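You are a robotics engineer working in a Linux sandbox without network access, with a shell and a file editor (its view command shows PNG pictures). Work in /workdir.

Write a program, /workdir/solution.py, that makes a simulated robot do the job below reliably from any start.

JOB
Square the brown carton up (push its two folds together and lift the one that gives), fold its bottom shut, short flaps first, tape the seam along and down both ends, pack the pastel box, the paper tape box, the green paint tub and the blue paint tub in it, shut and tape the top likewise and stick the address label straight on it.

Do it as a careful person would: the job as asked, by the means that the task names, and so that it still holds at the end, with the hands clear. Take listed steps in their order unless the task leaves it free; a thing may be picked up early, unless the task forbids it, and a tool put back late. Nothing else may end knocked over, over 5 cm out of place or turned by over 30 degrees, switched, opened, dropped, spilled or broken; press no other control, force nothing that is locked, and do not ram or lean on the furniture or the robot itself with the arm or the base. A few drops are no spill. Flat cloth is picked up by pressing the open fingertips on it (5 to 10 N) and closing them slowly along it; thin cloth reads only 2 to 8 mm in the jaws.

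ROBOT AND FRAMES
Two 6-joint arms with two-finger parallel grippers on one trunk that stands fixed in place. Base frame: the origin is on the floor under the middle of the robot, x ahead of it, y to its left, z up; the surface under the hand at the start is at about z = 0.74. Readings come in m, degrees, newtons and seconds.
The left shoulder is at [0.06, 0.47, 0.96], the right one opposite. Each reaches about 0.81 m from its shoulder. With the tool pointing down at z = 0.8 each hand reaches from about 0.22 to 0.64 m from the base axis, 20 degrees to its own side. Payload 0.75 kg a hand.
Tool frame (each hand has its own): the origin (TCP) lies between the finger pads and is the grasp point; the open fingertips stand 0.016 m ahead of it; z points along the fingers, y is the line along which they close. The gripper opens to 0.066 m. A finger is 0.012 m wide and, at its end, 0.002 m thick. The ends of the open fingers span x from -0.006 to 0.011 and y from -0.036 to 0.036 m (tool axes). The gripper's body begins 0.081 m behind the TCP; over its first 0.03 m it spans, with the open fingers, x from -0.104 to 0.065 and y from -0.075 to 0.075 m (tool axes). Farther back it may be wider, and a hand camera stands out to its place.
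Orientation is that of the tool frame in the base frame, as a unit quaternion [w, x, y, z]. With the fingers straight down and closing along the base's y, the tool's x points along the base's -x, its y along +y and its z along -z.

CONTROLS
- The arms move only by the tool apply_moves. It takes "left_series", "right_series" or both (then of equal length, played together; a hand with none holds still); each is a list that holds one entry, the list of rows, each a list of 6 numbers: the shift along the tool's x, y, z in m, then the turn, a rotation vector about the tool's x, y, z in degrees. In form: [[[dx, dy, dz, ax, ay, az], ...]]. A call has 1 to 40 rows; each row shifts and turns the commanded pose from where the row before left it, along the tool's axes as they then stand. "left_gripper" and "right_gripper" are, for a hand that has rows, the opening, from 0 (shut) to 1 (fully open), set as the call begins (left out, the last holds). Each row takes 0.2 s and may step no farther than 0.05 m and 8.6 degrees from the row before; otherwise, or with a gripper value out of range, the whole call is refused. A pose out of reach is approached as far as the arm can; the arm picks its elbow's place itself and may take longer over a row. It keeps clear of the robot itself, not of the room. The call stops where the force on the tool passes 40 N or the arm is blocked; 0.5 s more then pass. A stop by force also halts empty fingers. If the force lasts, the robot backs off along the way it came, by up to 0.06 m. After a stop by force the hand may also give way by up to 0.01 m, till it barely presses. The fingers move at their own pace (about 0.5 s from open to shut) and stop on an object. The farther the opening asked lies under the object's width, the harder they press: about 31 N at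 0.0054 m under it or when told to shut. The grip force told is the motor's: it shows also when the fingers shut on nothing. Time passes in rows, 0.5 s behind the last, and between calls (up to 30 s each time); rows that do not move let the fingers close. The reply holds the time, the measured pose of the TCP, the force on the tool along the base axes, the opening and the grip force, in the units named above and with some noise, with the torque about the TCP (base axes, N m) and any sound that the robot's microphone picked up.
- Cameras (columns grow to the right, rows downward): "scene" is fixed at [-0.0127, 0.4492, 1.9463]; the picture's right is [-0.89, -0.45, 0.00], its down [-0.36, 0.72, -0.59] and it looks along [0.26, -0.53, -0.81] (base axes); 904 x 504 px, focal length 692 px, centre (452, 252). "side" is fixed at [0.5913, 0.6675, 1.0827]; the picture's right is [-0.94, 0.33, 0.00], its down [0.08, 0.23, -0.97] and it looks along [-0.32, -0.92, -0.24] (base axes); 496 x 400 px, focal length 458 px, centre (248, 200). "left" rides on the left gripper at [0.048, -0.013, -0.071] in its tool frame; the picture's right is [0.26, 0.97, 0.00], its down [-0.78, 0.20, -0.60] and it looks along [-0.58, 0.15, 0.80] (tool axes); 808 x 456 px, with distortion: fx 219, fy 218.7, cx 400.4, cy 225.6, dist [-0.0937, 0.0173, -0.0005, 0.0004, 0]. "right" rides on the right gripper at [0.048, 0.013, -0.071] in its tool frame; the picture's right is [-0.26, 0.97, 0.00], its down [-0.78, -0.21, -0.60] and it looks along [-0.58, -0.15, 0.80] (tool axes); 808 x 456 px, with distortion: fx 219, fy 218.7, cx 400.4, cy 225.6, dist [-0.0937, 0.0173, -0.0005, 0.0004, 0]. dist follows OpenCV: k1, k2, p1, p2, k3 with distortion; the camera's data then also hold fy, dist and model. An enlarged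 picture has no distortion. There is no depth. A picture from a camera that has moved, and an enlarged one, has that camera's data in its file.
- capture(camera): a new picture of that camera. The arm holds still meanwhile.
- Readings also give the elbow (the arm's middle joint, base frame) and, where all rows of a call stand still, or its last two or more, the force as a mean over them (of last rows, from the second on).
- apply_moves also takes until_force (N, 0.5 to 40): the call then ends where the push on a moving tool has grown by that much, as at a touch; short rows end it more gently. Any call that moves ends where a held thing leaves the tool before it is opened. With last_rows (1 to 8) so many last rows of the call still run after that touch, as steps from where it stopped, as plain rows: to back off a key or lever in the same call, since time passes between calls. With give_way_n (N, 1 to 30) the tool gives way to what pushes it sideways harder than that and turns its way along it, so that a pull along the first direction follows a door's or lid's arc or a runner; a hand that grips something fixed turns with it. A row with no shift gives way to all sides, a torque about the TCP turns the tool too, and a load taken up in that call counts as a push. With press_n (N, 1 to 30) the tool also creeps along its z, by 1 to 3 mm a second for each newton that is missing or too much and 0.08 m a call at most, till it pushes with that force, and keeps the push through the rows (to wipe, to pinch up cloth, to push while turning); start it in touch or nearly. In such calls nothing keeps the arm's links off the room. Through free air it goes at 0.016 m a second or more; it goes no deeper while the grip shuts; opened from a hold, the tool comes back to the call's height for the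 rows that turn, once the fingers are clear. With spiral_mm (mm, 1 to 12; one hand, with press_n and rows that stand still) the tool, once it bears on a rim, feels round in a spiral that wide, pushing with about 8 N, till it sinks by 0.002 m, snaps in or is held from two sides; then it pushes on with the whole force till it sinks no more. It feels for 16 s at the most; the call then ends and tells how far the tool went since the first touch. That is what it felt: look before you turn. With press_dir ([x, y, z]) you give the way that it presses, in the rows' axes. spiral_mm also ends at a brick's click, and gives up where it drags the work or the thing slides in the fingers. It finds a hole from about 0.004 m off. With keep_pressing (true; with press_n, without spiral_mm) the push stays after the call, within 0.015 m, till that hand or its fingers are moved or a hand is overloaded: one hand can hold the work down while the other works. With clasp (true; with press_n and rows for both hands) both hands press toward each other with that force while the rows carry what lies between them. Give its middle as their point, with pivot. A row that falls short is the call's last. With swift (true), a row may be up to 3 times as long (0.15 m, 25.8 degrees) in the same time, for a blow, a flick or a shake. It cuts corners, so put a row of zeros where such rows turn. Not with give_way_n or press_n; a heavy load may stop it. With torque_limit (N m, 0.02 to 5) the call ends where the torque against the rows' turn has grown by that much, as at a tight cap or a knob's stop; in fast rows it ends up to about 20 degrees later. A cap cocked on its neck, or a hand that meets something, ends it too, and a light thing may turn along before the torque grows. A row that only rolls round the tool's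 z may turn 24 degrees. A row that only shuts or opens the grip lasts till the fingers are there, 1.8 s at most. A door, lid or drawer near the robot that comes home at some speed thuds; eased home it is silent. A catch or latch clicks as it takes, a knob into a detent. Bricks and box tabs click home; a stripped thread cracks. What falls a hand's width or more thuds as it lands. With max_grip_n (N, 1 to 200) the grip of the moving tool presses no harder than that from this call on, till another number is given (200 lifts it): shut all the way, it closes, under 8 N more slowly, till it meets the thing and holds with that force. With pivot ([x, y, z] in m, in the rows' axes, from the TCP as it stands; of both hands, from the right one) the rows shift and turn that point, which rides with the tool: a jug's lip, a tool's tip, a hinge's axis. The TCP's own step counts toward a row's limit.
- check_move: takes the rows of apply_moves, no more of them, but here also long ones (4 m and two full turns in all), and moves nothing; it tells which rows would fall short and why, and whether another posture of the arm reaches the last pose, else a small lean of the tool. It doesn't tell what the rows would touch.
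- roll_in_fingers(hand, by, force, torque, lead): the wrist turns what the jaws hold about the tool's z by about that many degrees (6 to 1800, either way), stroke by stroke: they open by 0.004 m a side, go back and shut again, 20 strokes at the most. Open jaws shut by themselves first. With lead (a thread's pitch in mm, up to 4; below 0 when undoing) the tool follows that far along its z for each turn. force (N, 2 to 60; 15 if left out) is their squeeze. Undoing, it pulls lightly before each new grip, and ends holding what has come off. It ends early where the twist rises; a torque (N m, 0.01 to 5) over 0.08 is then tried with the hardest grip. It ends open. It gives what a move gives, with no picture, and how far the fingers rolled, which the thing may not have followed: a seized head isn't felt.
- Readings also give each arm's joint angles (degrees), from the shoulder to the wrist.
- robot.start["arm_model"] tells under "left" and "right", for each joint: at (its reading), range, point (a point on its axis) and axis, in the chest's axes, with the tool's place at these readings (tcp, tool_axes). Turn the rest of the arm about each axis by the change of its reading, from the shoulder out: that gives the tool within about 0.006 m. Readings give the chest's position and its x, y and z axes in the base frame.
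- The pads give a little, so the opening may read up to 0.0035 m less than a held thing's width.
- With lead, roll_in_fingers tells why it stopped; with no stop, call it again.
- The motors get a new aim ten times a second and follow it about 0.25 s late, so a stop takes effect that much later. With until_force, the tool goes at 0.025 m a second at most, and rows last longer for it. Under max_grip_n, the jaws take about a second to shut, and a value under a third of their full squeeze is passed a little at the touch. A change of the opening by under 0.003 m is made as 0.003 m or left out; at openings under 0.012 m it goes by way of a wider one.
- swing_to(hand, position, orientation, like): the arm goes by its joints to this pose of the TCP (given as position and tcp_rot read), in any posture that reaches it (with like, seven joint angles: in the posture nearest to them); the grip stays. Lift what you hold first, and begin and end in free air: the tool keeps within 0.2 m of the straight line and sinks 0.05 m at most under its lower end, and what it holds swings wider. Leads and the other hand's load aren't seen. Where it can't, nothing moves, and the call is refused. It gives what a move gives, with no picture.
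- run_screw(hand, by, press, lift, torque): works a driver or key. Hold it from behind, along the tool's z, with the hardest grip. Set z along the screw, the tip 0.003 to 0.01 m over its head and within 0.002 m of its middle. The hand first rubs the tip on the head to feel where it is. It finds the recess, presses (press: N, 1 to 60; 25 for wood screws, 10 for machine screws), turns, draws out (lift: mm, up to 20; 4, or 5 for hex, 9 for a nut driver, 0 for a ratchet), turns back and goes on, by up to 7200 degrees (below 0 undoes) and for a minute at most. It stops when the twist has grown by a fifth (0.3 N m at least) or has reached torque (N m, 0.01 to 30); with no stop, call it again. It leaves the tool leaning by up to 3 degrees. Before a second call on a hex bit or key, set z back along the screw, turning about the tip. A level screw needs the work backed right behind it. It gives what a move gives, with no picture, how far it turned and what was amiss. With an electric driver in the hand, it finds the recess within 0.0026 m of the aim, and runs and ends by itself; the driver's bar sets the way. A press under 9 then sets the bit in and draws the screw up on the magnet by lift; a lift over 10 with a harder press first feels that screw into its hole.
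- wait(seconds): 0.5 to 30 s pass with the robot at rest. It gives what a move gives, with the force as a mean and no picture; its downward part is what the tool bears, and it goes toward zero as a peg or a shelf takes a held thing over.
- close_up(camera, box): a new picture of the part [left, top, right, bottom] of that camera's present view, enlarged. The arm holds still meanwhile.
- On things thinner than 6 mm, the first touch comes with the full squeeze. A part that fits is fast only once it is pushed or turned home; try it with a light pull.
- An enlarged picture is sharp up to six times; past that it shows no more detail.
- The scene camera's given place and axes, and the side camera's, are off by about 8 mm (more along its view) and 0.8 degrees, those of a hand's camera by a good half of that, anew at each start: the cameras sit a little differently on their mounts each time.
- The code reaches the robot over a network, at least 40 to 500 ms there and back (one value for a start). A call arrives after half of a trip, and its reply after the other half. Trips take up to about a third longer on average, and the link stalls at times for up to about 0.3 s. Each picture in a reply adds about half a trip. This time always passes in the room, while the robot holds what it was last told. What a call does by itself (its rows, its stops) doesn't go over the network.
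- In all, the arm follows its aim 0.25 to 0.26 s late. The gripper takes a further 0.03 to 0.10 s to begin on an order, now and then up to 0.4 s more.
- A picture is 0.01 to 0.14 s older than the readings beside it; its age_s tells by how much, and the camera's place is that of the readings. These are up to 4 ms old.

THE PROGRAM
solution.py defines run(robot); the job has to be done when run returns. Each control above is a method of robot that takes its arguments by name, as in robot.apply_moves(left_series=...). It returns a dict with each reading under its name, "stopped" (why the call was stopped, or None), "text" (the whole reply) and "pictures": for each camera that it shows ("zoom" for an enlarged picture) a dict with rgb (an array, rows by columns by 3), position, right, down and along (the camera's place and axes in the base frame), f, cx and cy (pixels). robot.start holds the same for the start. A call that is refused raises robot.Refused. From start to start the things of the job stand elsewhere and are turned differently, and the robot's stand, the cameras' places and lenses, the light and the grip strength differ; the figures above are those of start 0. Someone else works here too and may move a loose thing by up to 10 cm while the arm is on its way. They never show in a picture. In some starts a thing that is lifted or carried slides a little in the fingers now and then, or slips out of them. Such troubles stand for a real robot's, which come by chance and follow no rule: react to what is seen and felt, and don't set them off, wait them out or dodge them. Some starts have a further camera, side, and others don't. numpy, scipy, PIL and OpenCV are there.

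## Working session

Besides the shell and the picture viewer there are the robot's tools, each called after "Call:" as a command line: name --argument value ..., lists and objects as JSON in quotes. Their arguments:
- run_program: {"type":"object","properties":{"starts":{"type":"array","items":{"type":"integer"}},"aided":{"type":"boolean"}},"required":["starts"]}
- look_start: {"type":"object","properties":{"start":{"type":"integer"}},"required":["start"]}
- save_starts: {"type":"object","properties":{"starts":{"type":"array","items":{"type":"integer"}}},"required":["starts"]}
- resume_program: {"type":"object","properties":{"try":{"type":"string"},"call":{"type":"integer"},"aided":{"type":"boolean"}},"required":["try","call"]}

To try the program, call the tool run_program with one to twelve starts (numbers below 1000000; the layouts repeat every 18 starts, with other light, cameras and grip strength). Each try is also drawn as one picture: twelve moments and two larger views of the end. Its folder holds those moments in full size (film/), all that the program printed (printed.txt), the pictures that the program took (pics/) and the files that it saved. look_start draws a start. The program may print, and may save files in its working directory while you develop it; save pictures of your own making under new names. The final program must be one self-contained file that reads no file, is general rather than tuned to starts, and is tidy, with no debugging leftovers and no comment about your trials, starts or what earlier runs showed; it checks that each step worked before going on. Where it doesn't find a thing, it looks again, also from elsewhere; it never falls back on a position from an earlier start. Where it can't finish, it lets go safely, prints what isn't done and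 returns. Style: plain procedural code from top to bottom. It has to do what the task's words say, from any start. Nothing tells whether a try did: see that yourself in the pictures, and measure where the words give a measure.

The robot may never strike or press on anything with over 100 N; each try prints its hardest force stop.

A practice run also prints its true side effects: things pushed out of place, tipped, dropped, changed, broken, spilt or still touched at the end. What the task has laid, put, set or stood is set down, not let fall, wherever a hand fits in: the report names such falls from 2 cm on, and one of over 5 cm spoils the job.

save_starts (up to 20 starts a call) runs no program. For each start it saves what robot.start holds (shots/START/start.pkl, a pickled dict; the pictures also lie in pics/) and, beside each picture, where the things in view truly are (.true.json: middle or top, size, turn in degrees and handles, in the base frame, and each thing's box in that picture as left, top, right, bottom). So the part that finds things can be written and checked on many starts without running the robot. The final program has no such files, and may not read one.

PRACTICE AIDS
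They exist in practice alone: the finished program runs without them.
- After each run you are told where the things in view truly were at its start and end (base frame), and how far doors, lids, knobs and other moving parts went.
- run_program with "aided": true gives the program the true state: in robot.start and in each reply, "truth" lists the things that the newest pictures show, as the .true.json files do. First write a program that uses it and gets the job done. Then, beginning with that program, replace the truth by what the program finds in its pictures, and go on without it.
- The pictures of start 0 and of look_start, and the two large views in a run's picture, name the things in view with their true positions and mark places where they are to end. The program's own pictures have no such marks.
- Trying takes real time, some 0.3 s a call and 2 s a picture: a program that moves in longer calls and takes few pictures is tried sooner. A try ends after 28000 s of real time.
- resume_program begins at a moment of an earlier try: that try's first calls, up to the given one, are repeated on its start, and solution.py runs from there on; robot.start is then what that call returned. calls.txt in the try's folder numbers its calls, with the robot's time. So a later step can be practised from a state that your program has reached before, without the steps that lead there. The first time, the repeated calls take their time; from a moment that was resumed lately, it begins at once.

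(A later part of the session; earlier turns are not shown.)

```bash
cd /workdir && cat src/a_motion.py src/b_vision.py
```

```text
from itertools import product

import numpy as np
import cv2
from scipy.ndimage import map_coordinates
from scipy.optimize import least_squares
from scipy.spatial.transform import Rotation

HANDS = ('left', 'right')
X, Y, Z = np.eye(3)
TABLE, STAND, STAND_EDGE = 0.74, 0.833, 0.17
OPEN = 0.066
TIP = np.array([0.002, 0.0, 0.016])
LIMITS = np.array([[-175, 175], [-104, 70], [2, 178], [-175, 175], [-105, 126], [-175, 175]], float)
GIVE = np.array([0.57, 0.22, 0.22, 0.9, 0.9, 0.0])
WRIST_TO_TOOL = np.array([[0, 0, 1], [0, 1, 0], [-1, 0, 0.0]])
S = {}


class Failed(Exception):
    """A step could not be done."""


# ---------------------------------------------------------------- geometry

def V(*a):
    return np.array(a, float)


def cs(deg):
    return np.cos(np.radians(deg)), np.sin(np.radians(deg))


def wrap(deg, period=360):
    return (deg + period / 2) % period - period / 2


def rot(axis, deg):
    c, s = cs(deg)
    x, y, z = axis
    return c * np.eye(3) + s * np.array([[0, -z, y], [z, 0, -x], [-y, x, 0]]) + (1 - c) * np.outer(axis, axis)


def turn_of(R):
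    return np.degrees(Rotation.from_matrix(R).as_rotvec())


def turned(vector):
    return Rotation.from_rotvec(np.radians(vector)).as_matrix()


def heading(d):
    return np.degrees(np.arctan2(d[1], d[0]))


def axes(yaw):
    c, s = cs(yaw)
    return V(c, s, 0), V(-s, c, 0)


def aim(yaw=0, pitch=0, roll=0):
    """Tool axes: the fingers rise by pitch from straight down toward yaw, then roll about themselves."""
    return rot(Z, yaw) @ rot(Y, -pitch) @ np.diag([-1.0, 1, -1]) @ rot(Z, roll)


def put(point, R, part=TIP):
    """The tool pose that brings a part of the hand (tool axes) to a point."""
    return point - R @ part, R


# -------------------------------------------------------------- kinematics

def shoulder(h):
    return V(0.06, 0.47 if h == 'left' else -0.47, 0.96)


def chain(h, q):
    """Elbow, wrist, TCP and tool axes at these joint angles."""
    s = -1 if h == 'left' else 1
    R = rot(Z, s * q[0]) @ rot(Y, q[1])
    elbow = shoulder(h) + R @ V(0.06, 0, 0.3)
    R = R @ rot(Y, q[2] - 90)
    wrist = elbow + 0.3 * R[:, 0]
    R = R @ rot(X, s * q[3]) @ rot(Y, q[4]) @ rot(X, s * q[5])
    return elbow, wrist, wrist + 0.2 * R[:, 0], R @ WRIST_TO_TOOL


def fk(h, q):
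    return chain(h, q)[2:]


def ik(h, p, R):
    """Joint angles for a pose, with the elbow up and the wrist bent down; None where the arm can't take it."""
    s = -1 if h == 'left' else 1
    w = p - 0.2 * R[:, 2] - shoulder(h)
    a, b, d = np.hypot(0.06, 0.3), 0.3, np.linalg.norm(w)
    if not 0.05 < d < a + b - 0.003:
        return None
    rise = np.degrees(np.arcsin(w[2] / d) + np.arccos((a * a + d * d - b * b) / (2 * a * d)))
    q2 = np.degrees(np.arctan2(0.3, 0.06)) - rise
    q3 = 270 - np.degrees(np.arccos((a * a + b * b - d * d) / (2 * a * b))) - rise - q2
    M = (rot(Z, heading(w)) @ rot(Y, q2 + q3 - 90)).T @ R @ WRIST_TO_TOOL.T
    q4 = np.degrees(np.arctan2(M[1, 0], -M[2, 0]))
    q6 = np.degrees(np.arctan2(M[0, 1], M[0, 2]))
    q = V(s * heading(w), q2, q3, s * q4, np.degrees(np.arccos(np.clip(M[0, 0], -1, 1))), s * q6)
    read = q - S['offset', h]
    return q if (read > LIMITS[:, 0] + 1).all() and (read < LIMITS[:, 1] - 1).all() else None


def play(h, q):
    """Middle and half width of the band in which sag and friction let each joint rest off its command."""
    elbow, wrist, tcp, R = chain(h, q)
    s = -1 if h == 'left' else 1
    out, side = axes(heading(wrist - shoulder(h)))
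    parts = [(0.75, (elbow + wrist) / 2), (0.75, wrist + 0.085 * R[:, 2])]
    g3 = 9.81 * sum(m * (p - elbow) @ out for m, p in parts)
    g2 = 9.81 * sum(m * (p - shoulder(h)) @ out for m, p in parts + [(0.4, elbow)])
    forearm = (wrist - elbow) / 0.3
    hinges = [(s * Z, shoulder(h)), (side, shoulder(h)), (side, elbow), (s * forearm, wrist),
              (rot(forearm, s * q[3]) @ side, wrist), (s * R[:, 2], wrist)]
    force = -S['push', h] - 9.81 * S['load', h] * Z
    torque = np.array([axis @ np.cross(tcp - p, force) for axis, p in hinges])
    middle = V(0, 0.13 + 0.19 * g2, 0.175 * g3 - 0.07, 0, 0, 0) + GIVE * torque
    half = V(0.18, 0.58 + 0.08 * abs(g2 + torque[1]), 0.23 + 0.075 * abs(g3 + torque[2]), 0.2, 0.25, 0.2)
    return middle + S['trim', h], half


# ------------------------------------------------------------------ motion

def take(reply):
    """Keep the readings of a reply, with the joints' offsets put right."""
    for h in HANDS:
        if h + '_position' in reply:
            q = np.delete(np.array(reply[h + '_joint angles'], float), 2)
            p, R = fk(h, q + S['offset', h])
            S['read', h] = q
            S['at', h] = p + reply[h + '_position'] - fk(h, q)[0], R
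            S['gap', h] = reply[h + '_finger_gap']
            S['force', h] = np.array(reply.get(h + '_mean force', reply[h + '_wrist_force']))
    for line in reply.get('text', '').split('\n'):
        if line.startswith('heard:'):
            S['heard'] += line[6:].replace(',', ' ').split()
    return reply


def call(name, **args):
    return take(getattr(S['robot'], name)(**args))


def wait(seconds):
    while seconds > 0:
        call('wait', seconds=float(np.clip(seconds, 0.5, 30)))
        seconds -= 30


def joints(h):
    return S['read', h] + S['offset', h]


def goal(h):
    return fk(h, S['goal', h])


def swing_joints(h, q):
    """An absolute move by the joints; it also makes the controller's command known again."""
    order = q - S['offset', h] - play(h, q)[0]
    p, R = fk(h, order)
    x, y, z, w = Rotation.from_matrix(R).as_quat()
    reply = call('swing_to', hand=h, position=p.tolist(), orientation=[w, x, y, z], like=np.insert(order, 2, 0).tolist())
    S['goal', h], S['order', h] = q, order
    if reply['stopped']:
        S['goal', h], S['order', h] = joints(h), S['read', h]
    return reply


def relax(*hands):
    """Command the hands to where they are."""
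    for h in hands:
        swing_joints(h, joints(h))


def send(orders, grip={}, **options):
    """Play lists of commanded joint angles, equally long, for one hand or both."""
    poses = {h: [fk(h, q) for q in [S['order', h]] + o] for h, o in orders.items()}
    rows = {h: [] for h in orders}
    for k in range(len(next(iter(orders.values())))):
        steps = {h: (p[k], p[k + 1][0] - p[k][0], turn_of(p[k][1].T @ p[k + 1][1])) for h, p in poses.items()}
        n = int(max(max(np.linalg.norm(d) / 0.049, np.linalg.norm(t) / 8.5) for _, d, t in steps.values())) + 1
        for h, ((_, R), d, t) in steps.items():
            rows[h] += [np.r_[(R @ turned(t * i / n)).T @ d / n, t / n].round(9).tolist() for i in range(n)]
    count = len(next(iter(rows.values())))
    size = -(-count // -(-count // 40))
    for first in range(0, count, size):
        args = {h + '_series': [r[first:first + size]] for h, r in rows.items()}
        args.update({h + '_gripper': float(np.clip(g / OPEN, 0, 1)) for h, g in grip.items()})
        reply = call('apply_moves', **args, **options)
        if not reply['stopped'] and 'out of reach' in reply['text']:
            reply['stopped'] = 'out of reach'
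        if reply['stopped']:
            wait(0.5)
            relax(*(HANDS if 'now the measured one' in reply['text'] else orders))
            return reply['stopped']
    for h, o in orders.items():
        S['order', h] = o[-1]
    return None


def drive(paths, grip={}, hold=0, **options):
    """Follow lists of true joint angles, taking up the friction on the way and letting go of it at the end."""
    orders = {}
    for h, path in paths.items():
        last, side, orders[h] = S['goal', h], np.zeros(6), []
        for q in path:
            middle, half = play(h, q)
            side = np.where(np.abs(q - last) > 0.01, np.sign(q - last), side)
            orders[h].append(q - S['offset', h] - middle + side * half)
            last = q
        orders[h] += [orders[h][-1]] * 2 + [last - S['offset', h] - middle] * (1 + hold)
        S['goal', h] = last
    return send(orders, grip, **options)


def move(ways, step=0.03, turn=6, **options):
    """Take one hand or both along straight lines through poses (point, axes); None keeps either."""
    ways = {h: w if isinstance(w, list) else [w] for h, w in ways.items()}
    paths = {h: [] for h in ways}
    now = {h: goal(h) for h in ways}
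    for k in range(max(map(len, ways.values()))):
        legs = {}
        for h, way in ways.items():
            p, R = way[min(k, len(way) - 1)]
            p, R = now[h][0] if p is None else p, now[h][1] if R is None else R
            legs[h] = now[h], p - now[h][0], turn_of(now[h][1].T @ R)
            now[h] = p, R
        n = int(max(max(np.linalg.norm(d) / step, np.linalg.norm(t) / turn) for _, d, t in legs.values()) - 1e-6) + 1
        for h, ((p, R), d, t) in legs.items():
            for i in range(1, n + 1):
                q = ik(h, p + d * i / n, R @ turned(t * i / n))
                if q is None or np.abs(q - (paths[h] or [S['goal', h]])[-1]).max() > 60:
                    raise Failed('the %s arm has no way to %s' % (h, np.round(p + d, 3)))
                paths[h].append(q)
    return drive(paths, **options)


def go(h, *way, grip=None, **options):
    return move({h: list(way) or [(None, None)]}, grip={} if grip is None else {h: grip}, **options)


def set_jaws(gap, hands=HANDS, **options):
    poses = {h: goal(h) for h in hands}
    for _ in range(4):
        if not move(poses, grip={h: gap for h in hands}, hold=2, **options):
            return


def shift(h, d, **options):
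    return go(h, (goal(h)[0] + d, None), **options)


def lag(h):
    """How far the hand is from where it was sent."""
    return S['at', h][0] - goal(h)[0]


def settle(*hands, within=0.0015):
    """In free air, correct what the friction model has missed."""
    for _ in range(4):
        off = [h for h in hands if np.linalg.norm(lag(h)) > within]
        if not off:
            return
        paths = {h: [S['goal', h]] for h in off}
        for h in off:
            S['trim', h] = np.clip(S['trim', h] + 0.5 * (joints(h) - S['goal', h]), -1.5, 1.5)
            S['goal', h] = joints(h)
        drive(paths)


def swing_path(h, q, over):
    """Joint angles that turn the hand as a move by the joints would, but keep it on a line, or a bow over it, if the arm can."""
    start, here, there = S['goal', h], goal(h)[0], fk(h, q)[0]
    n = int(max((np.linalg.norm(there - here) + 2 * over) / 0.035, np.abs(q - start).max() / 7)) + 1
    path = [start]
    for t in np.arange(1, n + 1) / n:
        plain = start + (q - start) * t
        p, R = fk(h, plain)
        for share in (1, 0.75, 0.5, 0.25, 0):
            step = ik(h, p + share * (here + (there - here) * t + over * np.sqrt(4 * t * (1 - t)) * Z - p), R)
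            if step is not None and np.abs(step - path[-1]).max() < 25:
                break
        path.append(plain if step is None else step)
    return path[1:]


def swing(h, pose, grip=None):
    """Go to a pose through free air; if the hand is stopped on the way, try a higher one."""
    q = ik(h, *pose)
    if q is None:
        raise Failed('the %s arm cannot reach %s' % (h, np.round(pose[0], 3)))
    for over in (0, 0.04, 0.08):
        if not drive({h: swing_path(h, q, over)}, {} if grip is None else {h: grip}):
            return
    raise Failed('the %s arm is held up on its way to %s' % (h, np.round(pose[0], 3)))


def begin(robot):
    S.clear()
    S.update(robot=robot, heard=[], taken={})
    for h in HANDS:
        S['offset', h], S['trim', h] = np.zeros((2, 6))
        S['load', h], S['push', h] = 0.0, np.zeros(3)
    take(robot.start)
    relax(*HANDS)
# ------------------------------------------------------------------ seeing

FINGER = [(0.017, (-0.007, 0.012), (-0.001, 0.004)), (-0.03, (-0.022, 0.016), (0, 0.028)), (-0.065, (-0.05, 0.01), (0, 0.04))]


def finger(side, gap):
    """Points along the edges of a finger, in tool axes."""
    rings = np.array([[V(x, side * (gap / 2 + y), z) for x in xs for y in ys] for z, xs, ys in FINGER])
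    return np.linspace(rings[:-1], rings[1:], 6).reshape(-1, 3)


def prepare(name, raw):
    """A picture without its distortion, with the readings that place its camera."""
    rgb = raw['rgb']
    K = np.array([[raw['f'], 0, raw['cx']], [0, raw.get('fy', raw['f']), raw['cy']], [0, 0, 1]])
    if 'dist' in raw:
        plain = K + np.array([[0, 0, 44], [0, 0, 24], [0, 0, 0]])
        size = rgb.shape[1] + 88, rgb.shape[0] + 48
        maps = cv2.initUndistortRectifyMap(K, np.array(raw['dist'], float), None, plain, size, cv2.CV_32FC1)
        rgb, K = cv2.remap(rgb, *maps, cv2.INTER_CUBIC), plain
    pic = dict(name=name, rgb=cv2.GaussianBlur(rgb.astype(np.float32), (0, 0), 0.6), K=K, q=S.get(('read', name)),
               told=(np.array(raw['position']), np.c_[raw['right'], raw['down'], raw['along']]))
    place(pic)
    free = np.uint8(rgb.max(2) > 0)
    if name in HANDS:
        p, R = fk(name, joints(name))
        for s in (-1, 1):
            paint(free, project(pic, finger(s, S['gap', name]) @ R.T + p), 0)
    pic['free'] = cv2.erode(free, np.ones((5, 5))).astype(np.float32)
    return pic


def place(pic):
    """Put the camera where the calibration says that it truly is."""
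    name, (eye, M) = pic['name'], pic['told']
    mount = S.get(('mount', name), np.zeros(6))
    p, R, p1, R1 = 0, np.eye(3), 0, np.eye(3)
    if name in HANDS:
        (p, R), (p1, R1) = fk(name, pic['q']), fk(name, pic['q'] + S['offset', name])
    pic['eye'] = p1 + R1 @ (R.T @ (eye - p) + mount[3:] / 1000)
    pic['lens'] = pic['K'] @ (R1 @ turned(mount[:3]) @ R.T @ M).T
    return pic


def picture(name):
    return prepare(name, call('capture', camera=name)['pictures'][name])


def project(pic, points):
    w = (points - pic['eye']) @ pic['lens'].T
    return w[..., :2] / np.maximum(w[..., 2:], 0.005)


def paint(image, corners, value):
    cv2.fillConvexPoly(image, np.int32(cv2.convexHull(np.float32(np.clip(corners, -20000, 20000))) * 8), value, shift=3)


def sample(image, uv, order=1):
    return map_coordinates(image, [uv[..., 1], uv[..., 0]], order=order, cval=np.nan)


def grid(low, high, z, cell):
    x, y = np.meshgrid(np.arange(low[0], high[0], cell), np.arange(low[1], high[1], cell))
    return np.dstack([x, y, np.full_like(x, z)])


def balance(pics):
    """Take the colour cast of a camera from the grey table."""
    points = grid((0.25, -0.5), (0.6, 0.2), TABLE, 0.005)
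    rgb = np.vstack([np.stack([sample(p['rgb'][..., k], project(p, points)).ravel() for k in range(3)], 1) for p in pics])
    rgb = rgb[(rgb.min(1) > 70) & (rgb.max(1) < 250)]
    tint = np.log(rgb / rgb.mean(1, keepdims=True))
    middle = np.zeros(3)
    for width in (0.3, 0.2, 0.12, 0.08):
        middle = np.median(tint[np.abs(tint - middle).max(1) < width], 0)
    S['white', pics[0]['name']] = np.exp(middle).astype(np.float32)


def shade(pic, kind):
    """How much each pixel has of a colour, from 0 to 1."""
    if kind not in pic:
        white = S['white', pic['name']]
        r, g, b = np.minimum(pic['rgb'] / white, 250 / white.max()).transpose(2, 0, 1)
        total = r + g + b + 40
        pic[kind] = np.clip({
            'tan': lambda: (r - b) / np.where(r < 249 / white.max(), 0.2 * total, 25),
            'green': lambda: (g - np.maximum(r, b)) / total / 0.15,
            'blue': lambda: (b - r - np.maximum(g - b, 0)) / total / 0.1,
            'pink': lambda: (np.minimum(r, b) - g - 6) / 14,
            'pale': lambda: 1.2 - (r - b) / total / 0.12,
            'light': lambda: (total - 40) / 765,
            'bright': lambda: (total - 430) / 170,
            'bright green': lambda: np.minimum((total - 430) / 170, (np.minimum(g - b, 2 * (g - r) + 20) - 10) / 20),
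            'bright blue': lambda: np.minimum((total - 430) / 170, (np.minimum(b - g, b - r) + 30) / 15),
        }[kind](), 0, 1)
    return pic[kind]


def solid(corner, a, b, c, step=0.01):
    """Points along the edges of a block, and the edges' directions."""
    points, ways = [], []
    for d, e, f in ((a, b, c), (b, c, a), (c, a, b)):
        size = np.linalg.norm(d)
        n = int(size / step + 0.37)
        line = corner + np.outer(np.arange(n) + 0.5, d) / max(n, 1)
        points += [line, line + e, line + f, line + e + f]
        ways.append(np.tile(d / size, (4 * n, 1)))
    return np.vstack(points), np.vstack(ways), corner + np.array(list(np.ndindex(2, 2, 2))) @ np.array([a, b, c])


def drum(middle, radius, half):
    """The same for an upright cylinder."""
    ring = np.array([V(*cs(angle), 0) for angle in range(0, 360, 5)])
    rims = np.vstack([middle + radius * ring + z * Z for z in (-half, half)])
    sides = np.vstack([middle + radius * ring[::2] + z * Z for z in np.linspace(-half, half, 7)[1:-1]])
    return np.vstack([rims, sides]), np.vstack([np.cross(Z, ring)] * 2 + [np.tile(Z, (len(sides), 1))]), rims


def carton(shear, low=(0, 0, 0, 0), high=(0, 0, 0, 0)):
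    """Walls and flaps about the carton's middle, x along the seam. The flaps go round from the long one at -y; 90 is shut."""
    e = V(*cs(shear), 0)
    folds = [-0.1 * X - 0.07 * e, 0.1 * X - 0.07 * e, 0.1 * X + 0.07 * e, -0.1 * X + 0.07 * e]
    parts = []
    for k in range(4):
        a, side = folds[k], folds[(k + 1) % 4] - folds[k]
        size = 0.14 if k % 2 else 0.2
        out, half = np.cross(side / size, Z), 0.047 if k % 2 else 0.0505
        parts.append(solid(a - half * Z, side, 2 * half * Z, 0.0036 * out))
        for s, angles in ((-1, low), (1, high)):
            co, si = cs(angles[k])
            face = co * out + s * si * Z
            parts.append(solid(a + 0.0025 * side / size + s * half * Z + 0.0018 * (out - face), side * (1 - 0.005 / size),
                               0.0703 * (s * co * Z - si * out), 0.0036 * face))
    return parts


def posed(parts, p, R):
    return [(points @ R.T + p, ways @ R.T, corners @ R.T + p) for points, ways, corners in parts]


def edges(pic, parts, kind, reach):
    """Which points of a model make its outline, the picture's edge nearest to each, and the way across that edge."""
    points, ways = [np.vstack([part[k] for part in parts]) for k in (0, 1)]
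    cover = np.zeros(pic['rgb'].shape[:2], np.uint8)
    for part in parts:
        paint(cover, project(pic, part[2]), 1)
    cover = cover.astype(np.float32)
    uv = project(pic, points)
    out = (project(pic, points + 0.001 * ways) - uv)[:, ::-1] * V(1, -1)
    out /= np.linalg.norm(out, axis=1, keepdims=True) + 1e-9
    out[sample(cover, uv + 2 * out) > sample(cover, uv - 2 * out)] *= -1
    free = (sample(cover, uv + 1.5 * out) < 0.5) & (sample(cover, uv + 5 * out) < 0.5) & (sample(cover, uv - 2 * out) > 0.5)
    which = np.flatnonzero(free & (sample(pic['free'], uv) > 0.5) & ((points - pic['eye']) @ pic['lens'][2] > 0.02))
    uv, out = uv[which], out[which]
    steps = np.arange(-reach - 3, reach + 3.1, 0.5)
    line = uv[:, None] + steps[:, None] * out[:, None]
    colour, light = sample(shade(pic, kind), line), sample(shade(pic, 'light'), line)
    n = len(steps) - 12
    fall = np.nan_to_num(sum(colour[:, k:k + n] - colour[:, k + 7:k + 7 + n] for k in range(6)) / 6)
    fall *= (light[:, 12:] > 0.55 * light[:, :-12]) & (light[:, 12:] > 0.2)
    best = np.clip((fall * (1 - 0.3 * np.abs(steps[6:-6]) / reach)).argmax(1), 1, n - 2)
    a, b, c = [fall[np.arange(len(uv)), best + k] for k in (-1, 0, 1)]
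    off = steps[best + 6] + 0.5 * np.clip((a - c) / (2 * (a - 2 * b + c) - 1e-9), -0.5, 0.5)
    found = b > 0.25
    hidden = (sample(pic['rgb'].min(2), uv - 3 * out) > 243) | (sample(shade(pic, 'light'), uv + 4 * out) < 0.2)
    return which[found], (uv + off[:, None] * out)[found], out[found], np.sum(found | ~hidden)


def fit(pics, model, x, spread, kind, reaches):
    """Fit the outline of model(x) to the pictures; gives x and the share of the outline that agrees."""
    first, spread = np.array(x, float), np.array(spread, float)

    def misses(z, seen, prior=True):
        parts = model(first + z * spread)
        points = np.vstack([part[0] for part in parts])
        return np.concatenate([((project(pic, points[which]) - at) * out).sum(1)
                               for pic, (which, at, out, _) in zip(pics, seen)] + [z] * prior)

    z = np.zeros(len(first))
    for reach in reaches:
        parts = model(first + z * spread)
        seen = [edges(pic, parts, kind, reach) for pic in pics]
        z = least_squares(misses, z, args=(seen,), loss='cauchy', f_scale=max(0.7, reach / 5), max_nfev=8).x
    return first + z * spread, np.sum(np.abs(misses(z, seen, False)) < 1.5) / max(40, sum(s[3] for s in seen))


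def from_above(pics, kind, points):
    """A colour over a level grid, as the mean of the pictures that show each cell."""
    total, weight = 0, 0.3
    for pic in pics:
        uv = np.float32(project(pic, points))
        free = cv2.remap(pic['free'], uv, None, cv2.INTER_LINEAR)
        total = total + free * cv2.remap(shade(pic, kind), uv, None, cv2.INTER_LINEAR)
        weight = weight + free
    return total / weight


def match(pics, name, base, low, high, yaws, cell):
    """How well, where and how turned a thing's top fits best, when it stands at the height base."""
    pattern, size, height = TOPS[name][:3]
    patterns = [pattern] + ([GLARING[name]] if base == STAND and name in GLARING else [])
    points = grid(V(*low) - size, V(*high) + size, base + height, cell)
    n = int(size / cell)
    x, y = np.meshgrid(*[np.arange(-n, n + 1) * cell] * 2)
    maps = {kind: from_above(pics, kind, points) for pattern in patterns for kind, _, _ in pattern(x, y)}
    best = -1, None
    for pattern, yaw in product(patterns, yaws):
        co, si = cs(yaw)
        scores = []
        for kind, inside, beside in pattern(co * x + si * y, co * y - si * x):
            inside = np.clip(0.5 - inside / cell, 0, 1)
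            beside = np.clip(0.5 - beside / cell, 0, 1) * (1 - inside)
            scores.append(cv2.matchTemplate(maps[kind], np.float32(inside / inside.sum() - beside / beside.sum()), cv2.TM_CCORR))
        score = np.prod(np.maximum(scores, 0), 0) ** (1 / len(scores))
        score *= (points[n:-n, n:-n, 0] < STAND_EDGE - 0.01) | (base != STAND)
        i, j = np.unravel_index(score.argmax(), score.shape)
        if score[i, j] > best[0]:
            best = score[i, j], V(*points[i + n, j + n, :2], yaw)
    return best


def oblong(x, y, length, width):
    """The distance from an oblong's outline, below zero inside."""
    return np.maximum(np.abs(x) - length / 2, np.abs(y) - width / 2)


def patch(kind, distance, rim):
    """A shape that has more of a colour than the rim round it."""
    return kind, distance, distance - rim


def pastel_top(x, y):
    bars = lambda first, count: oblong(x + 0.038 - 0.0095 * (first + count / 2), y + 0.009, 0.0095 * count, 0.026)
    return [patch('tan', bars(0, 3), 0.008), patch('green', bars(3, 1), 0.008), patch('blue', bars(4, 3), 0.008)]


def gun_top(x, y):
    roll, handle = np.hypot(x - 0.037, y - 0.010), oblong(x + 0.088, y + 0.015, 0.13, 0.022)
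    return [patch('tan', np.abs(roll - 0.0455) - 0.0075, 0.01), patch('blue', roll - 0.037, 0.012), patch('blue', handle, 0.012)]


def label_top(x, y):
    sides = [('light', oblong(x - s * 0.018, y - 0.016, 0.024, 0.058), oblong(x - s * 0.041, y - 0.03, 0.022, 0.086)) for s in (-1, 1)]
    return sides + [('light', oblong(x, y - 0.033, 0.06, 0.024), oblong(x, y - 0.062, 0.06, 0.034)),
                    ('light', oblong(np.abs(x) - 0.038, y + 0.018, 0.016, 0.01), oblong(np.abs(x) - 0.038, y + 0.003, 0.016, 0.02))]


def tape_box_top(x, y, kind='pink'):
    d = oblong(x, y, 0.085, 0.048)
    return [(kind, np.maximum(d, -d - 0.005), np.maximum(-d, d - 0.007))]


# For each thing: the pattern of its top, that pattern's radius and height, the yaws to try and the least good score.
TOPS = {
    'flat carton': (lambda x, y: [patch('tan', oblong(x - 0.07, y, 0.34, 0.24), 0.04)], 0.33, 0.008, range(-135, -44, 5), 0.4),
    'carton': (lambda x, y: [patch('tan', oblong(x, y, 0.24, 0.18), 0.08)], 0.21, 0.0, range(-110, 30, 10), 0.2),
    'pastel box': (pastel_top, 0.056, 0.02, range(0, 360, 10), 0.16),
    'paper tape box': (tape_box_top, 0.06, 0.03, range(0, 180, 8), 0.25),
    'green paint tub': (lambda x, y: [patch('green', np.hypot(x, y) - 0.022, 0.008)], 0.032, 0.041, [0], 0.35),
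    'blue paint tub': (lambda x, y: [patch('blue', np.hypot(x, y) - 0.022, 0.008)], 0.032, 0.041, [0], 0.35),
    'tape gun': (gun_top, 0.17, 0.05, range(-30, 61, 5), 0.3),
    'address label': (label_top, 0.095, 0.075, range(-150, -29, 6), 0.17),
    'stuck label': (lambda x, y: [patch('pale', oblong(x, y, 0.09, 0.06), 0.006)], 0.065, 0.0, range(0, 180, 6), 0.25),
}
# On the dark stand the cameras may overexpose a top, so that little is left of its colour.
GLARING = {
    'paper tape box': lambda x, y: tape_box_top(x, y, 'bright'),
    'green paint tub': lambda x, y: [patch('bright green', np.hypot(x, y) - 0.022, 0.008)],
    'blue paint tub': lambda x, y: [patch('bright blue', np.hypot(x, y) - 0.022, 0.008)],
}


def spot(pics, name, base=TABLE, span=0.12):
    """Look for a thing round its last known place; where it is seen, that place is brought up to date."""
    yaws, least = TOPS[name][3:]
    near = S['seen', name][:2]
    at = match(pics, name, base, near - span, near + span, yaws, 0.003)[1]
    score, at = match(pics, name, base, at[:2] - 0.008, at[:2] + 0.008, at[2] + np.arange(-8, 9) if len(yaws) > 1 else yaws, 0.001)
    if score > least:
        S['seen', name] = at
    return score > least


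def lying(x, y, yaw, shear, parts=None):
    """The carton lying on a long wall whose middle is at x, y."""
    u, v = axes(yaw)
    co, si = cs(shear)
    return posed(parts or carton(shear), V(x, y, TABLE + 0.0036) + 0.07 * (co * u + si * Z), np.c_[u, Z, -v])


def spot_flat(pics):
    return match(pics, 'flat carton', TABLE, (0.2, -0.4), (0.6, 0.05), TOPS['flat carton'][3], 0.006)[1]


def calibrate(pics):
    """Find the joints' offsets and the cameras' mounts from many views of the flat carton, and its place too."""
    for name in HANDS + ('scene',):
        balance([pic for pic in pics if pic['name'] == name])
    flat = carton(2)

    def model(x):
        S['offset', 'left'], S['mount', 'left'], S['offset', 'right'], S['mount', 'right'], S['mount', 'scene'] = x[3:].reshape(5, 6)
        for pic in pics:
            place(pic)
        return lying(*x[:3], 2, flat)

    spread = [0.05, 0.05, 10] + ([3] * 6 + [0.4] * 3 + [5] * 3) * 2 + [0.8] * 3 + [10] * 3
    x, share = fit(pics, model, np.r_[spot_flat(pics), np.zeros(30)], spread, 'tan', (40, 30, 20, 12, 7, 4, 3))
    model(x)
    return x[:3], share
```

```bash
cd /workdir && cat src/c_goods.py src/d_square.py
```

```text
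# ----------------------------------------------------------- getting ready

SIDE = {'left': 1, 'right': -1}
BITE, SLACK = 0.013, 0.015
BODY = np.array([V(x, y, z) for x, z in ((0.045, -0.05), (0.068, -0.055), (-0.104, -0.095)) for y in (-0.03, 0, 0.03)])
# Length, width and height of the goods, and where they wait on the robot's stand.
GOODS = {
    'pastel box': (0.09, 0.052, 0.02, (0.02, 0.04)),
    'paper tape box': (0.085, 0.048, 0.03, (0.1, 0.04)),
    'green paint tub': (0.044, 0.044, 0.041, (0.02, -0.07)),
    'blue paint tub': (0.044, 0.044, 0.041, (0.1, -0.07)),
}
# Poses (x, y, z, yaw, pitch, roll) that see the flat carton from all round, with every joint moving.
VIEWS = {
    'right': [(0.42, -0.25, 0.95, 140, 20, -30), (0.26, -0.46, 0.96, 60, 45, 15), (0.27, -0.47, 0.98, 55, 45, 165),
              (0.2, -0.24, 0.96, 10, 45, 45), (0.26, -0.03, 0.95, -40, 45, -30), (0.21, -0.07, 0.96, -40, 45, 150)],
    'left': [(0.45, 0.12, 0.96, -105, 55, 0), (0.23, 0.18, 1.02, -75, 60, -30), (0.24, -0.03, 0.95, -50, 45, 135),
             (0.21, -0.1, 0.95, -25, 50, 0), (0.29, 0.1, 0.97, -75, 60, -135), (0.43, 0.17, 0.97, -100, 65, 180)],
}


def base_of(name):
    return STAND if S['seen', name][0] < STAND_EDGE else TABLE


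def carry_height():
    return 0.98 if ('seen', 'carton') in S else 0.935


def stretch(h, p, R):
    return np.linalg.norm(p - 0.2 * R[:, 2] - shoulder(h))


def reach_pitch(h, point):
    """How far the fingers must rise from straight down to reach a point."""
    return np.clip(250 * (np.linalg.norm((point - shoulder(h))[:2]) - 0.52), 0, 40)


def drawn_in(h, p, R):
    """The pose, moved level toward the shoulder as far as the arm needs."""
    inward = -axes(heading(p - 0.2 * R[:, 2] - shoulder(h)))[0]
    while stretch(h, p, R) > 0.59:
        p = p + 0.005 * inward
    return p, R


def rise(h, z, **options):
    p, R = goal(h)
    if p[2] < z - 0.005:
        go(h, drawn_in(h, V(*p[:2], z), R), **options)


def rest(*hands):
    for h in hands:
        home = V(0.3, 0.36 * SIDE[h], 1.05)
        if np.linalg.norm(goal(h)[0] - home) > 0.005:
            rise(h, 1.0)
            swing(h, (home, aim(-20 * SIDE[h])), grip=OPEN)


def look_at(h, point, distance, yaw, pitch, roll=0):
    R = aim(yaw, pitch, roll)
    swing(h, drawn_in(h, point - distance * R[:, 2], R))
    return picture(h)


def get_ready():
    """Calibrate arms and cameras on the flat carton."""
    for attempt in range(3):
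        rest(*HANDS)
        pics = [picture('scene')]
        for h, views in VIEWS.items():
            for view in views:
                swing(h, (V(*view[:3]), aim(*view[3:])))
                pics.append(picture(h))
            rest(h)
        S['seen', 'flat carton'], share = calibrate(pics)
        wait(0.5)
        relax(*HANDS)
        if share > 0.6:
            return
    raise Failed('the flat carton was not made out')


def survey(names, attempt=0):
    """Find the rough places of things on the table or the stand."""
    rest('right')
    rise('left', 1.0)
    pics = [picture('scene')]
    areas = [(TABLE, (STAND_EDGE, -0.35), (0.68, 0.3))] + [(STAND, (-0.12, -0.3), (STAND_EDGE, 0.25))] * (attempt > 0)
    for x, y in [(0.44, 0.1), (0.28, 0.0)] + [(0.33, -0.13), (0.1, 0.0)] * (attempt > 0):
        pics.append(look_at('left', V(x, y, TABLE), 0.28, -20 - 25 * (attempt % 3), 15 * (x > 0.4) + 10 * (attempt % 2)))
    for name in names:
        S['seen', name] = max((match(pics, name, *area, TOPS[name][3], 0.003) for area in areas), key=lambda found: found[0])[1]


# --------------------------------------------------------------- the goods

def clearance(points, name):
    """How near some points come to the stand, the label, its feeder, the carton and the other goods."""
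    label = S['seen', 'address label']
    blocks = [(V(0, 0, 0), 2 * STAND_EDGE, 1.0, STAND - TABLE), (label, 0.06, 0.09, 0.08), (label + 0.038 * axes(label[2])[1], 0.12, 0.118, 0.08)]
    blocks += [(S['seen', other], *GOODS[other][:2], GOODS[other][2] + base_of(other) - TABLE) for other in GOODS if other != name]
    if ('seen', 'carton') in S:
        blocks += [(S['seen', 'carton'], 0.21, 0.15, 0.175), (S['seen', 'carton'], 0.2, 0.25, 0.15)]
    else:
        blocks += [(S['seen', 'flat carton'] + 0.07 * axes(S['seen', 'flat carton'][2])[0], 0.34, 0.24, 0.006)]
    gaps = []
    for at, length, width, height in blocks:
        x, y, z = ((points - V(*at[:2], TABLE)) @ rot(Z, at[2])).T
        gaps.append(np.maximum(np.hypot(x, y) - width / 2 if length == width else oblong(x, y, length, width), z - height).min())
    return min(gaps)


def hand_room(h, p, R, gap, name):
    """The room round the hand in a pose, or None out of reach. The controller keeps the pose that it reads off the stand."""
    q = ik(h, p, R)
    if q is None or abs(q[5]) > 155 or q[4] < 8 or stretch(h, p + 0.05 * Z, R) > 0.594:
        return None
    hand = np.vstack([finger(-1, gap), finger(1, gap), BODY])
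    p1, R1 = fk(h, q - S['offset', h])
    x, _, z = (hand @ R1.T + p1).T
    return min(clearance(hand @ R.T + p, name), np.maximum(x - STAND_EDGE, z - STAND).min() - 0.004)


def plan_grip(name, at):
    """The room that the hand has when a thing at this place is best taken, and which hand that is, its pitch and its axes."""
    _, width, height, _ = GOODS[name]
    tip = V(*at[:2], (STAND if at[0] < STAND_EDGE else TABLE) + height - BITE)
    best = np.inf, (-1, None, 0, None)
    for h in HANDS:
        out = heading(tip - shoulder(h))
        ways = (at[2], at[2] + 180) if 'box' in name else out + np.arange(-90, 91, 15)
        for tilt, pitch, way in product((0, -6, 6), range(-25, 36, 5), ways):
            cost = abs(pitch) + 0.1 * abs(wrap(way - out)) + 2 * abs(tilt)
            p, R = put(tip, rot(axes(way)[0], tilt) @ aim(way, pitch))
            room = hand_room(h, p, R, width + SLACK, name) if cost < best[0] else None
            if room is not None:
                best = min(best, (cost + 5000 * max(0.008 - room, 0), (room, h, pitch, R)), key=lambda plan: plan[0])
    return best[1]


def slide(h, start, end, force, grip, part=TIP):
    """Press on a thing at one (point, axes) and draw it over the table to another."""
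    swing(h, drawn_in(h, *put(V(*start[0][:2], carry_height()), start[1])), grip=grip)
    go(h, put(start[0] + 0.012 * Z, start[1], part))
    settle(h)
    go(h, put(*start, part), step=0.005)
    S['push', h] = -force * Z
    go(h)
    go(h, put(*end, part), step=0.008, turn=2)
    S['push', h] = 0 * Z
    shift(h, 0.04 * Z, step=0.01)
    rise(h, carry_height())


def pull_clear(h, name):
    """Draw a box that is hemmed in to where the hand has more room."""
    (length, width, height, _), at = GOODS[name], S['seen', name]
    rim = solid(V(-length, -width, 0) / 2, length * X, width * Y, 0.004 * Z)[0] @ rot(Z, at[2]).T + V(*at[:2], TABLE)
    top = V(*at[:2], TABLE + height)
    steps = [size * axes(way)[0] for size in (0.025, 0.045) for way in range(0, 360, 30)]
    step = max(steps, key=lambda d: min(plan_grip(name, at + d)[0], clearance(rim + d, name), 0.015))
    R = aim(0, -15) if top[0] < 0.27 else aim(heading(top - shoulder(h)), reach_pitch(h, top + step))
    slide(h, (top, R), (top + step, R), 5, 0)
    S['seen', name] = at + step


def find(h, name, base, attempt):
    """Look at a thing from close by, following it till it lies before the fingers."""
    for _ in range(3):
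        top = V(*S['seen', name][:2], base + TOPS[name][2])
        pitch = reach_pitch(h, top) + 15 * (attempt % 2)
        if not spot([look_at(h, top, 0.15, heading(top - shoulder(h)) + 30 * (attempt % 3) * SIDE[h], pitch)], name, base):
            return False
        if np.linalg.norm(S['seen', name][:2] - top[:2]) < 0.06:
            return True
    return False


def holds(h, width):
    return abs(S['gap', h] - width + 0.001) < 0.004


def grasp(h, name, R, attempt):
    """Check a thing's place from just above it, take it and lift it. False if it has moved or did not come along.

    Glare may spoil this one view each time, so later attempts make do with the look that went just before."""
    _, width, height, _ = GOODS[name]
    before, base = S['seen', name], base_of(name)
    above = put(V(*before[:2], base + height + 0.03), R)
    swing(h, drawn_in(h, V(*above[0][:2], carry_height()), above[1]), grip=width + SLACK)
    go(h, above)
    if (spot([picture(h)], name, base, 0.03) or attempt > 2) and np.linalg.norm(S['seen', name][:2] - before[:2]) < 0.015:
        x, y, yaw = S['seen', name]
        p, R = put(V(x, y, base + height - BITE), rot(Z, wrap(yaw - before[2], 180)) @ R)
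        go(h, (p + 0.025 * Z, R))
        settle(h)
        go(h, (p, R), step=0.01)
        if lag(h)[2] < 0.007:
            go(h, grip=0, hold=4, max_grip_n=12)
            if holds(h, width):
                go(h, (p + 0.05 * Z, R), step=0.01)
                rise(h, carry_height())
                if holds(h, width):
                    S['taken'] = {h: (p, R)}
                    return True
        go(h, grip=width + SLACK, hold=1)
    rise(h, carry_height())
    return False


def release(h, gap):
    go(h, grip=gap, hold=2)
    S['taken'] = {}


def park(name):
    """Set one of the goods on the stand, out of the carton's way."""
    _, width, height, slot = GOODS[name]
    for attempt in range(8):
        h = min(HANDS, key=lambda h: np.linalg.norm(S['seen', name][:2] - shoulder(h)[:2]))
        rest(*set(HANDS) - {h})
        if not find(h, name, base_of(name), attempt):
            survey([name], attempt + 1)
            continue
        room, hand, pitch, R = plan_grip(name, S['seen', name])
        if room < 0.004 and 'box' in name and attempt < 4:
            pull_clear(h, name)
            continue
        if hand is None:
            break
        h = hand
        rest(*set(HANDS) - {h})
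        if not grasp(h, name, R, attempt):
            continue
        p, R = put(V(*slot, STAND + height - BITE), aim(-90 * SIDE[h], pitch))
        swing(h, drawn_in(h, V(*p[:2], carry_height()), R))
        if not holds(h, width):
            release(h, OPEN)
            survey([name], attempt + 1)
            continue
        go(h, (p + 0.015 * Z, R))
        settle(h)
        go(h, (p - 0.001 * Z, R), step=0.005)
        release(h, OPEN)
        rise(h, carry_height())
        S['seen', name] = V(*slot, 90)
        return
    raise Failed('the %s could not be taken' % name)


def clear_table():
    """Set the goods aside, the tall ones first, but one that is hemmed in only after its neighbours."""
    if not any(find_gun(attempt) for attempt in range(3)):
        raise Failed('the tape gun was not found')
    survey(list(GOODS) + ['address label'])
    waiting = sorted(GOODS, key=lambda name: -GOODS[name][2])
    while waiting:
        name = max(waiting, key=lambda name: min(plan_grip(name, S['seen', name])[0], 0.005))
        park(name)
        waiting.remove(name)
    rest(*HANDS)
# ------------------------------------------------------ squaring the carton

def both(pose, *args):
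    return {h: pose(h, *args) for h in HANDS}


def see_lying(pics, shears):
    """The middle of the wall that the carton lies on, its yaw and how far the carton stands open."""
    x, y, yaw = S['seen', 'flat carton']
    fits = [fit(pics, lambda x: lying(*x), [x, y, yaw, shear], [0.01, 0.02, 5, 15], 'tan', (25, 15, 8, 4, 3)) for shear in shears]
    (x, y, yaw, shear), share = max(fits, key=lambda found: found[1])
    if share < 0.45:
        return None
    S['seen', 'flat carton'] = V(x, y, yaw)
    return V(x, y, TABLE), yaw, shear


def look_round(middle, attempt, hands=HANDS):
    """Pictures of the carton from both sides and from the scene camera."""
    for h in hands:
        rise(h, middle[2] + 0.16)
    views = {h: aim(-(65 + 12 * attempt) * SIDE[h], 38) for h in hands}
    for h, R in views.items():
        swing(h, drawn_in(h, middle - R @ V(-0.05, 0, 0.27 + 0.01 * attempt), R), grip=OPEN)
    return [picture(name) for name in hands + ('scene',)]


def find_lying(shears):
    for attempt in range(4):
        pics = look_round(V(*S['seen', 'flat carton'][:2], TABLE + 0.05) - 0.04 * Y, attempt)
        if attempt or max(shears) < 10:
            S['seen', 'flat carton'] = spot_flat(pics)
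        found = see_lying(pics, shears if attempt == 0 else range(2, 100, 16))
        if found:
            return found
    raise Failed('the carton was not made out')


def bring_flat():
    """Draw the flat carton to where both arms reach its folds, clear of the label and the gun."""
    label, gun = S['seen', 'address label'], S['seen', 'tape gun']
    y = min(-0.13, label[1] - 0.2) if label[0] < 0.5 else -0.13
    target = V(0.32, max(y, gun[1] + 0.35), TABLE)
    for attempt in range(4):
        c, yaw, shear = find_lying([2])
        if np.linalg.norm(c - target) < 0.02 and abs(yaw + 90) < 6 or attempt == 3 or shear > 10:
            return c, yaw
        rest('left')
        slide('right', (c + 0.08 * axes(yaw)[0] + 0.0075 * Z, aim(yaw + 90)), (target - 0.08 * Y + 0.0075 * Z, aim(0)), 8, OPEN)
        S['seen', 'flat carton'] = V(*target[:2], -90)


def at_fold(h, c, yaw, shear, out=0.0, up=0.0):
    """The edge of the shut fingertips in the crease of a fold. Past square the carton rises on its left."""
    (u, v), tilt = axes(yaw), np.clip(0.7 * (shear - 90), 0, 30)
    if h == 'left':
        (co, si), length, R = cs(180 - tilt), 0.2, aim(yaw, 40 + 1.5 * tilt, -90)
    else:
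        (co, si), length, R = cs(shear - tilt), 0.14, aim(yaw + 180, 30 + 0.3 * shear, 90)
    fold = c - 0.01 * v + (0.1 + length * co - SIDE[h] * out) * u + (0.0036 + length * si - 0.0005 * SIDE[h] + up) * Z
    return put(fold, R, TIP + 0.002 * Y * np.sign(R[2, 1]))


def push_folds(c, yaw, shear, attempt):
    """Push the two folds together and lift the right one, on past square, since the card springs back."""
    u = axes(yaw)[0]
    up = {'left': (0, 0, 0.001, -0.001)[attempt % 4], 'right': (0, 0.0015, 0, -0.0015)[attempt % 4]}
    pose = lambda h, angle, out=0.0, above=0.0: at_fold(h, c, yaw, angle, out, above + up[h])
    arc = lambda angles: {h: [pose(h, angle) for angle in angles] for h in HANDS}
    for h in HANDS:
        swing(h, pose(h, shear, 0.025, 0.08), grip=0)
    move(both(pose, shear, 0.015, 0.008), max_grip_n=200)
    move(both(pose, shear, 0.008), step=0.004)
    settle(*HANDS, within=0.0008)
    move(both(pose, shear, -0.001), step=0.003)
    opened = True
    if shear < 12:
        for force, angle in ((9, 2), (14, 2), (14, 7), (10, 14), (6, 25), (3, 35), (0, 42)):
            for h in HANDS:
                S['push', h] = force * (1 + 0.1 * attempt) * SIDE[h] * u
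            move(both(pose, angle), step=0.004, hold=1)
        opened = (lag('right') - lag('left')) @ u < 0.008
        shear = 42
    if opened:
        move(arc(np.r_[np.arange(shear + 5, 90, 8), 95, 103, 111, 119, 126, 133]), step=0.008)
        wait(45)
        move(arc([126, 119, 111, 103, 96, 90, 82]), step=0.008)
    else:
        move(arc([33, 25, 14, 2]), step=0.005)
    away = lambda h, out, up: (goal(h)[0] - out * SIDE[h] * u + up * Z, None)
    move({h: [away(h, 0.03, 0.005), away(h, 0.06, 0.08)] for h in HANDS}, step=0.012)


def square_up():
    c, yaw = bring_flat()
    shear = 2
    for attempt in range(6):
        push_folds(c, yaw, shear, attempt)
        c, yaw, shear = S['tube'] = find_lying([80, 2, 20, 50])
        if shear > 70:
            return
    raise Failed('the carton did not stay square')
```

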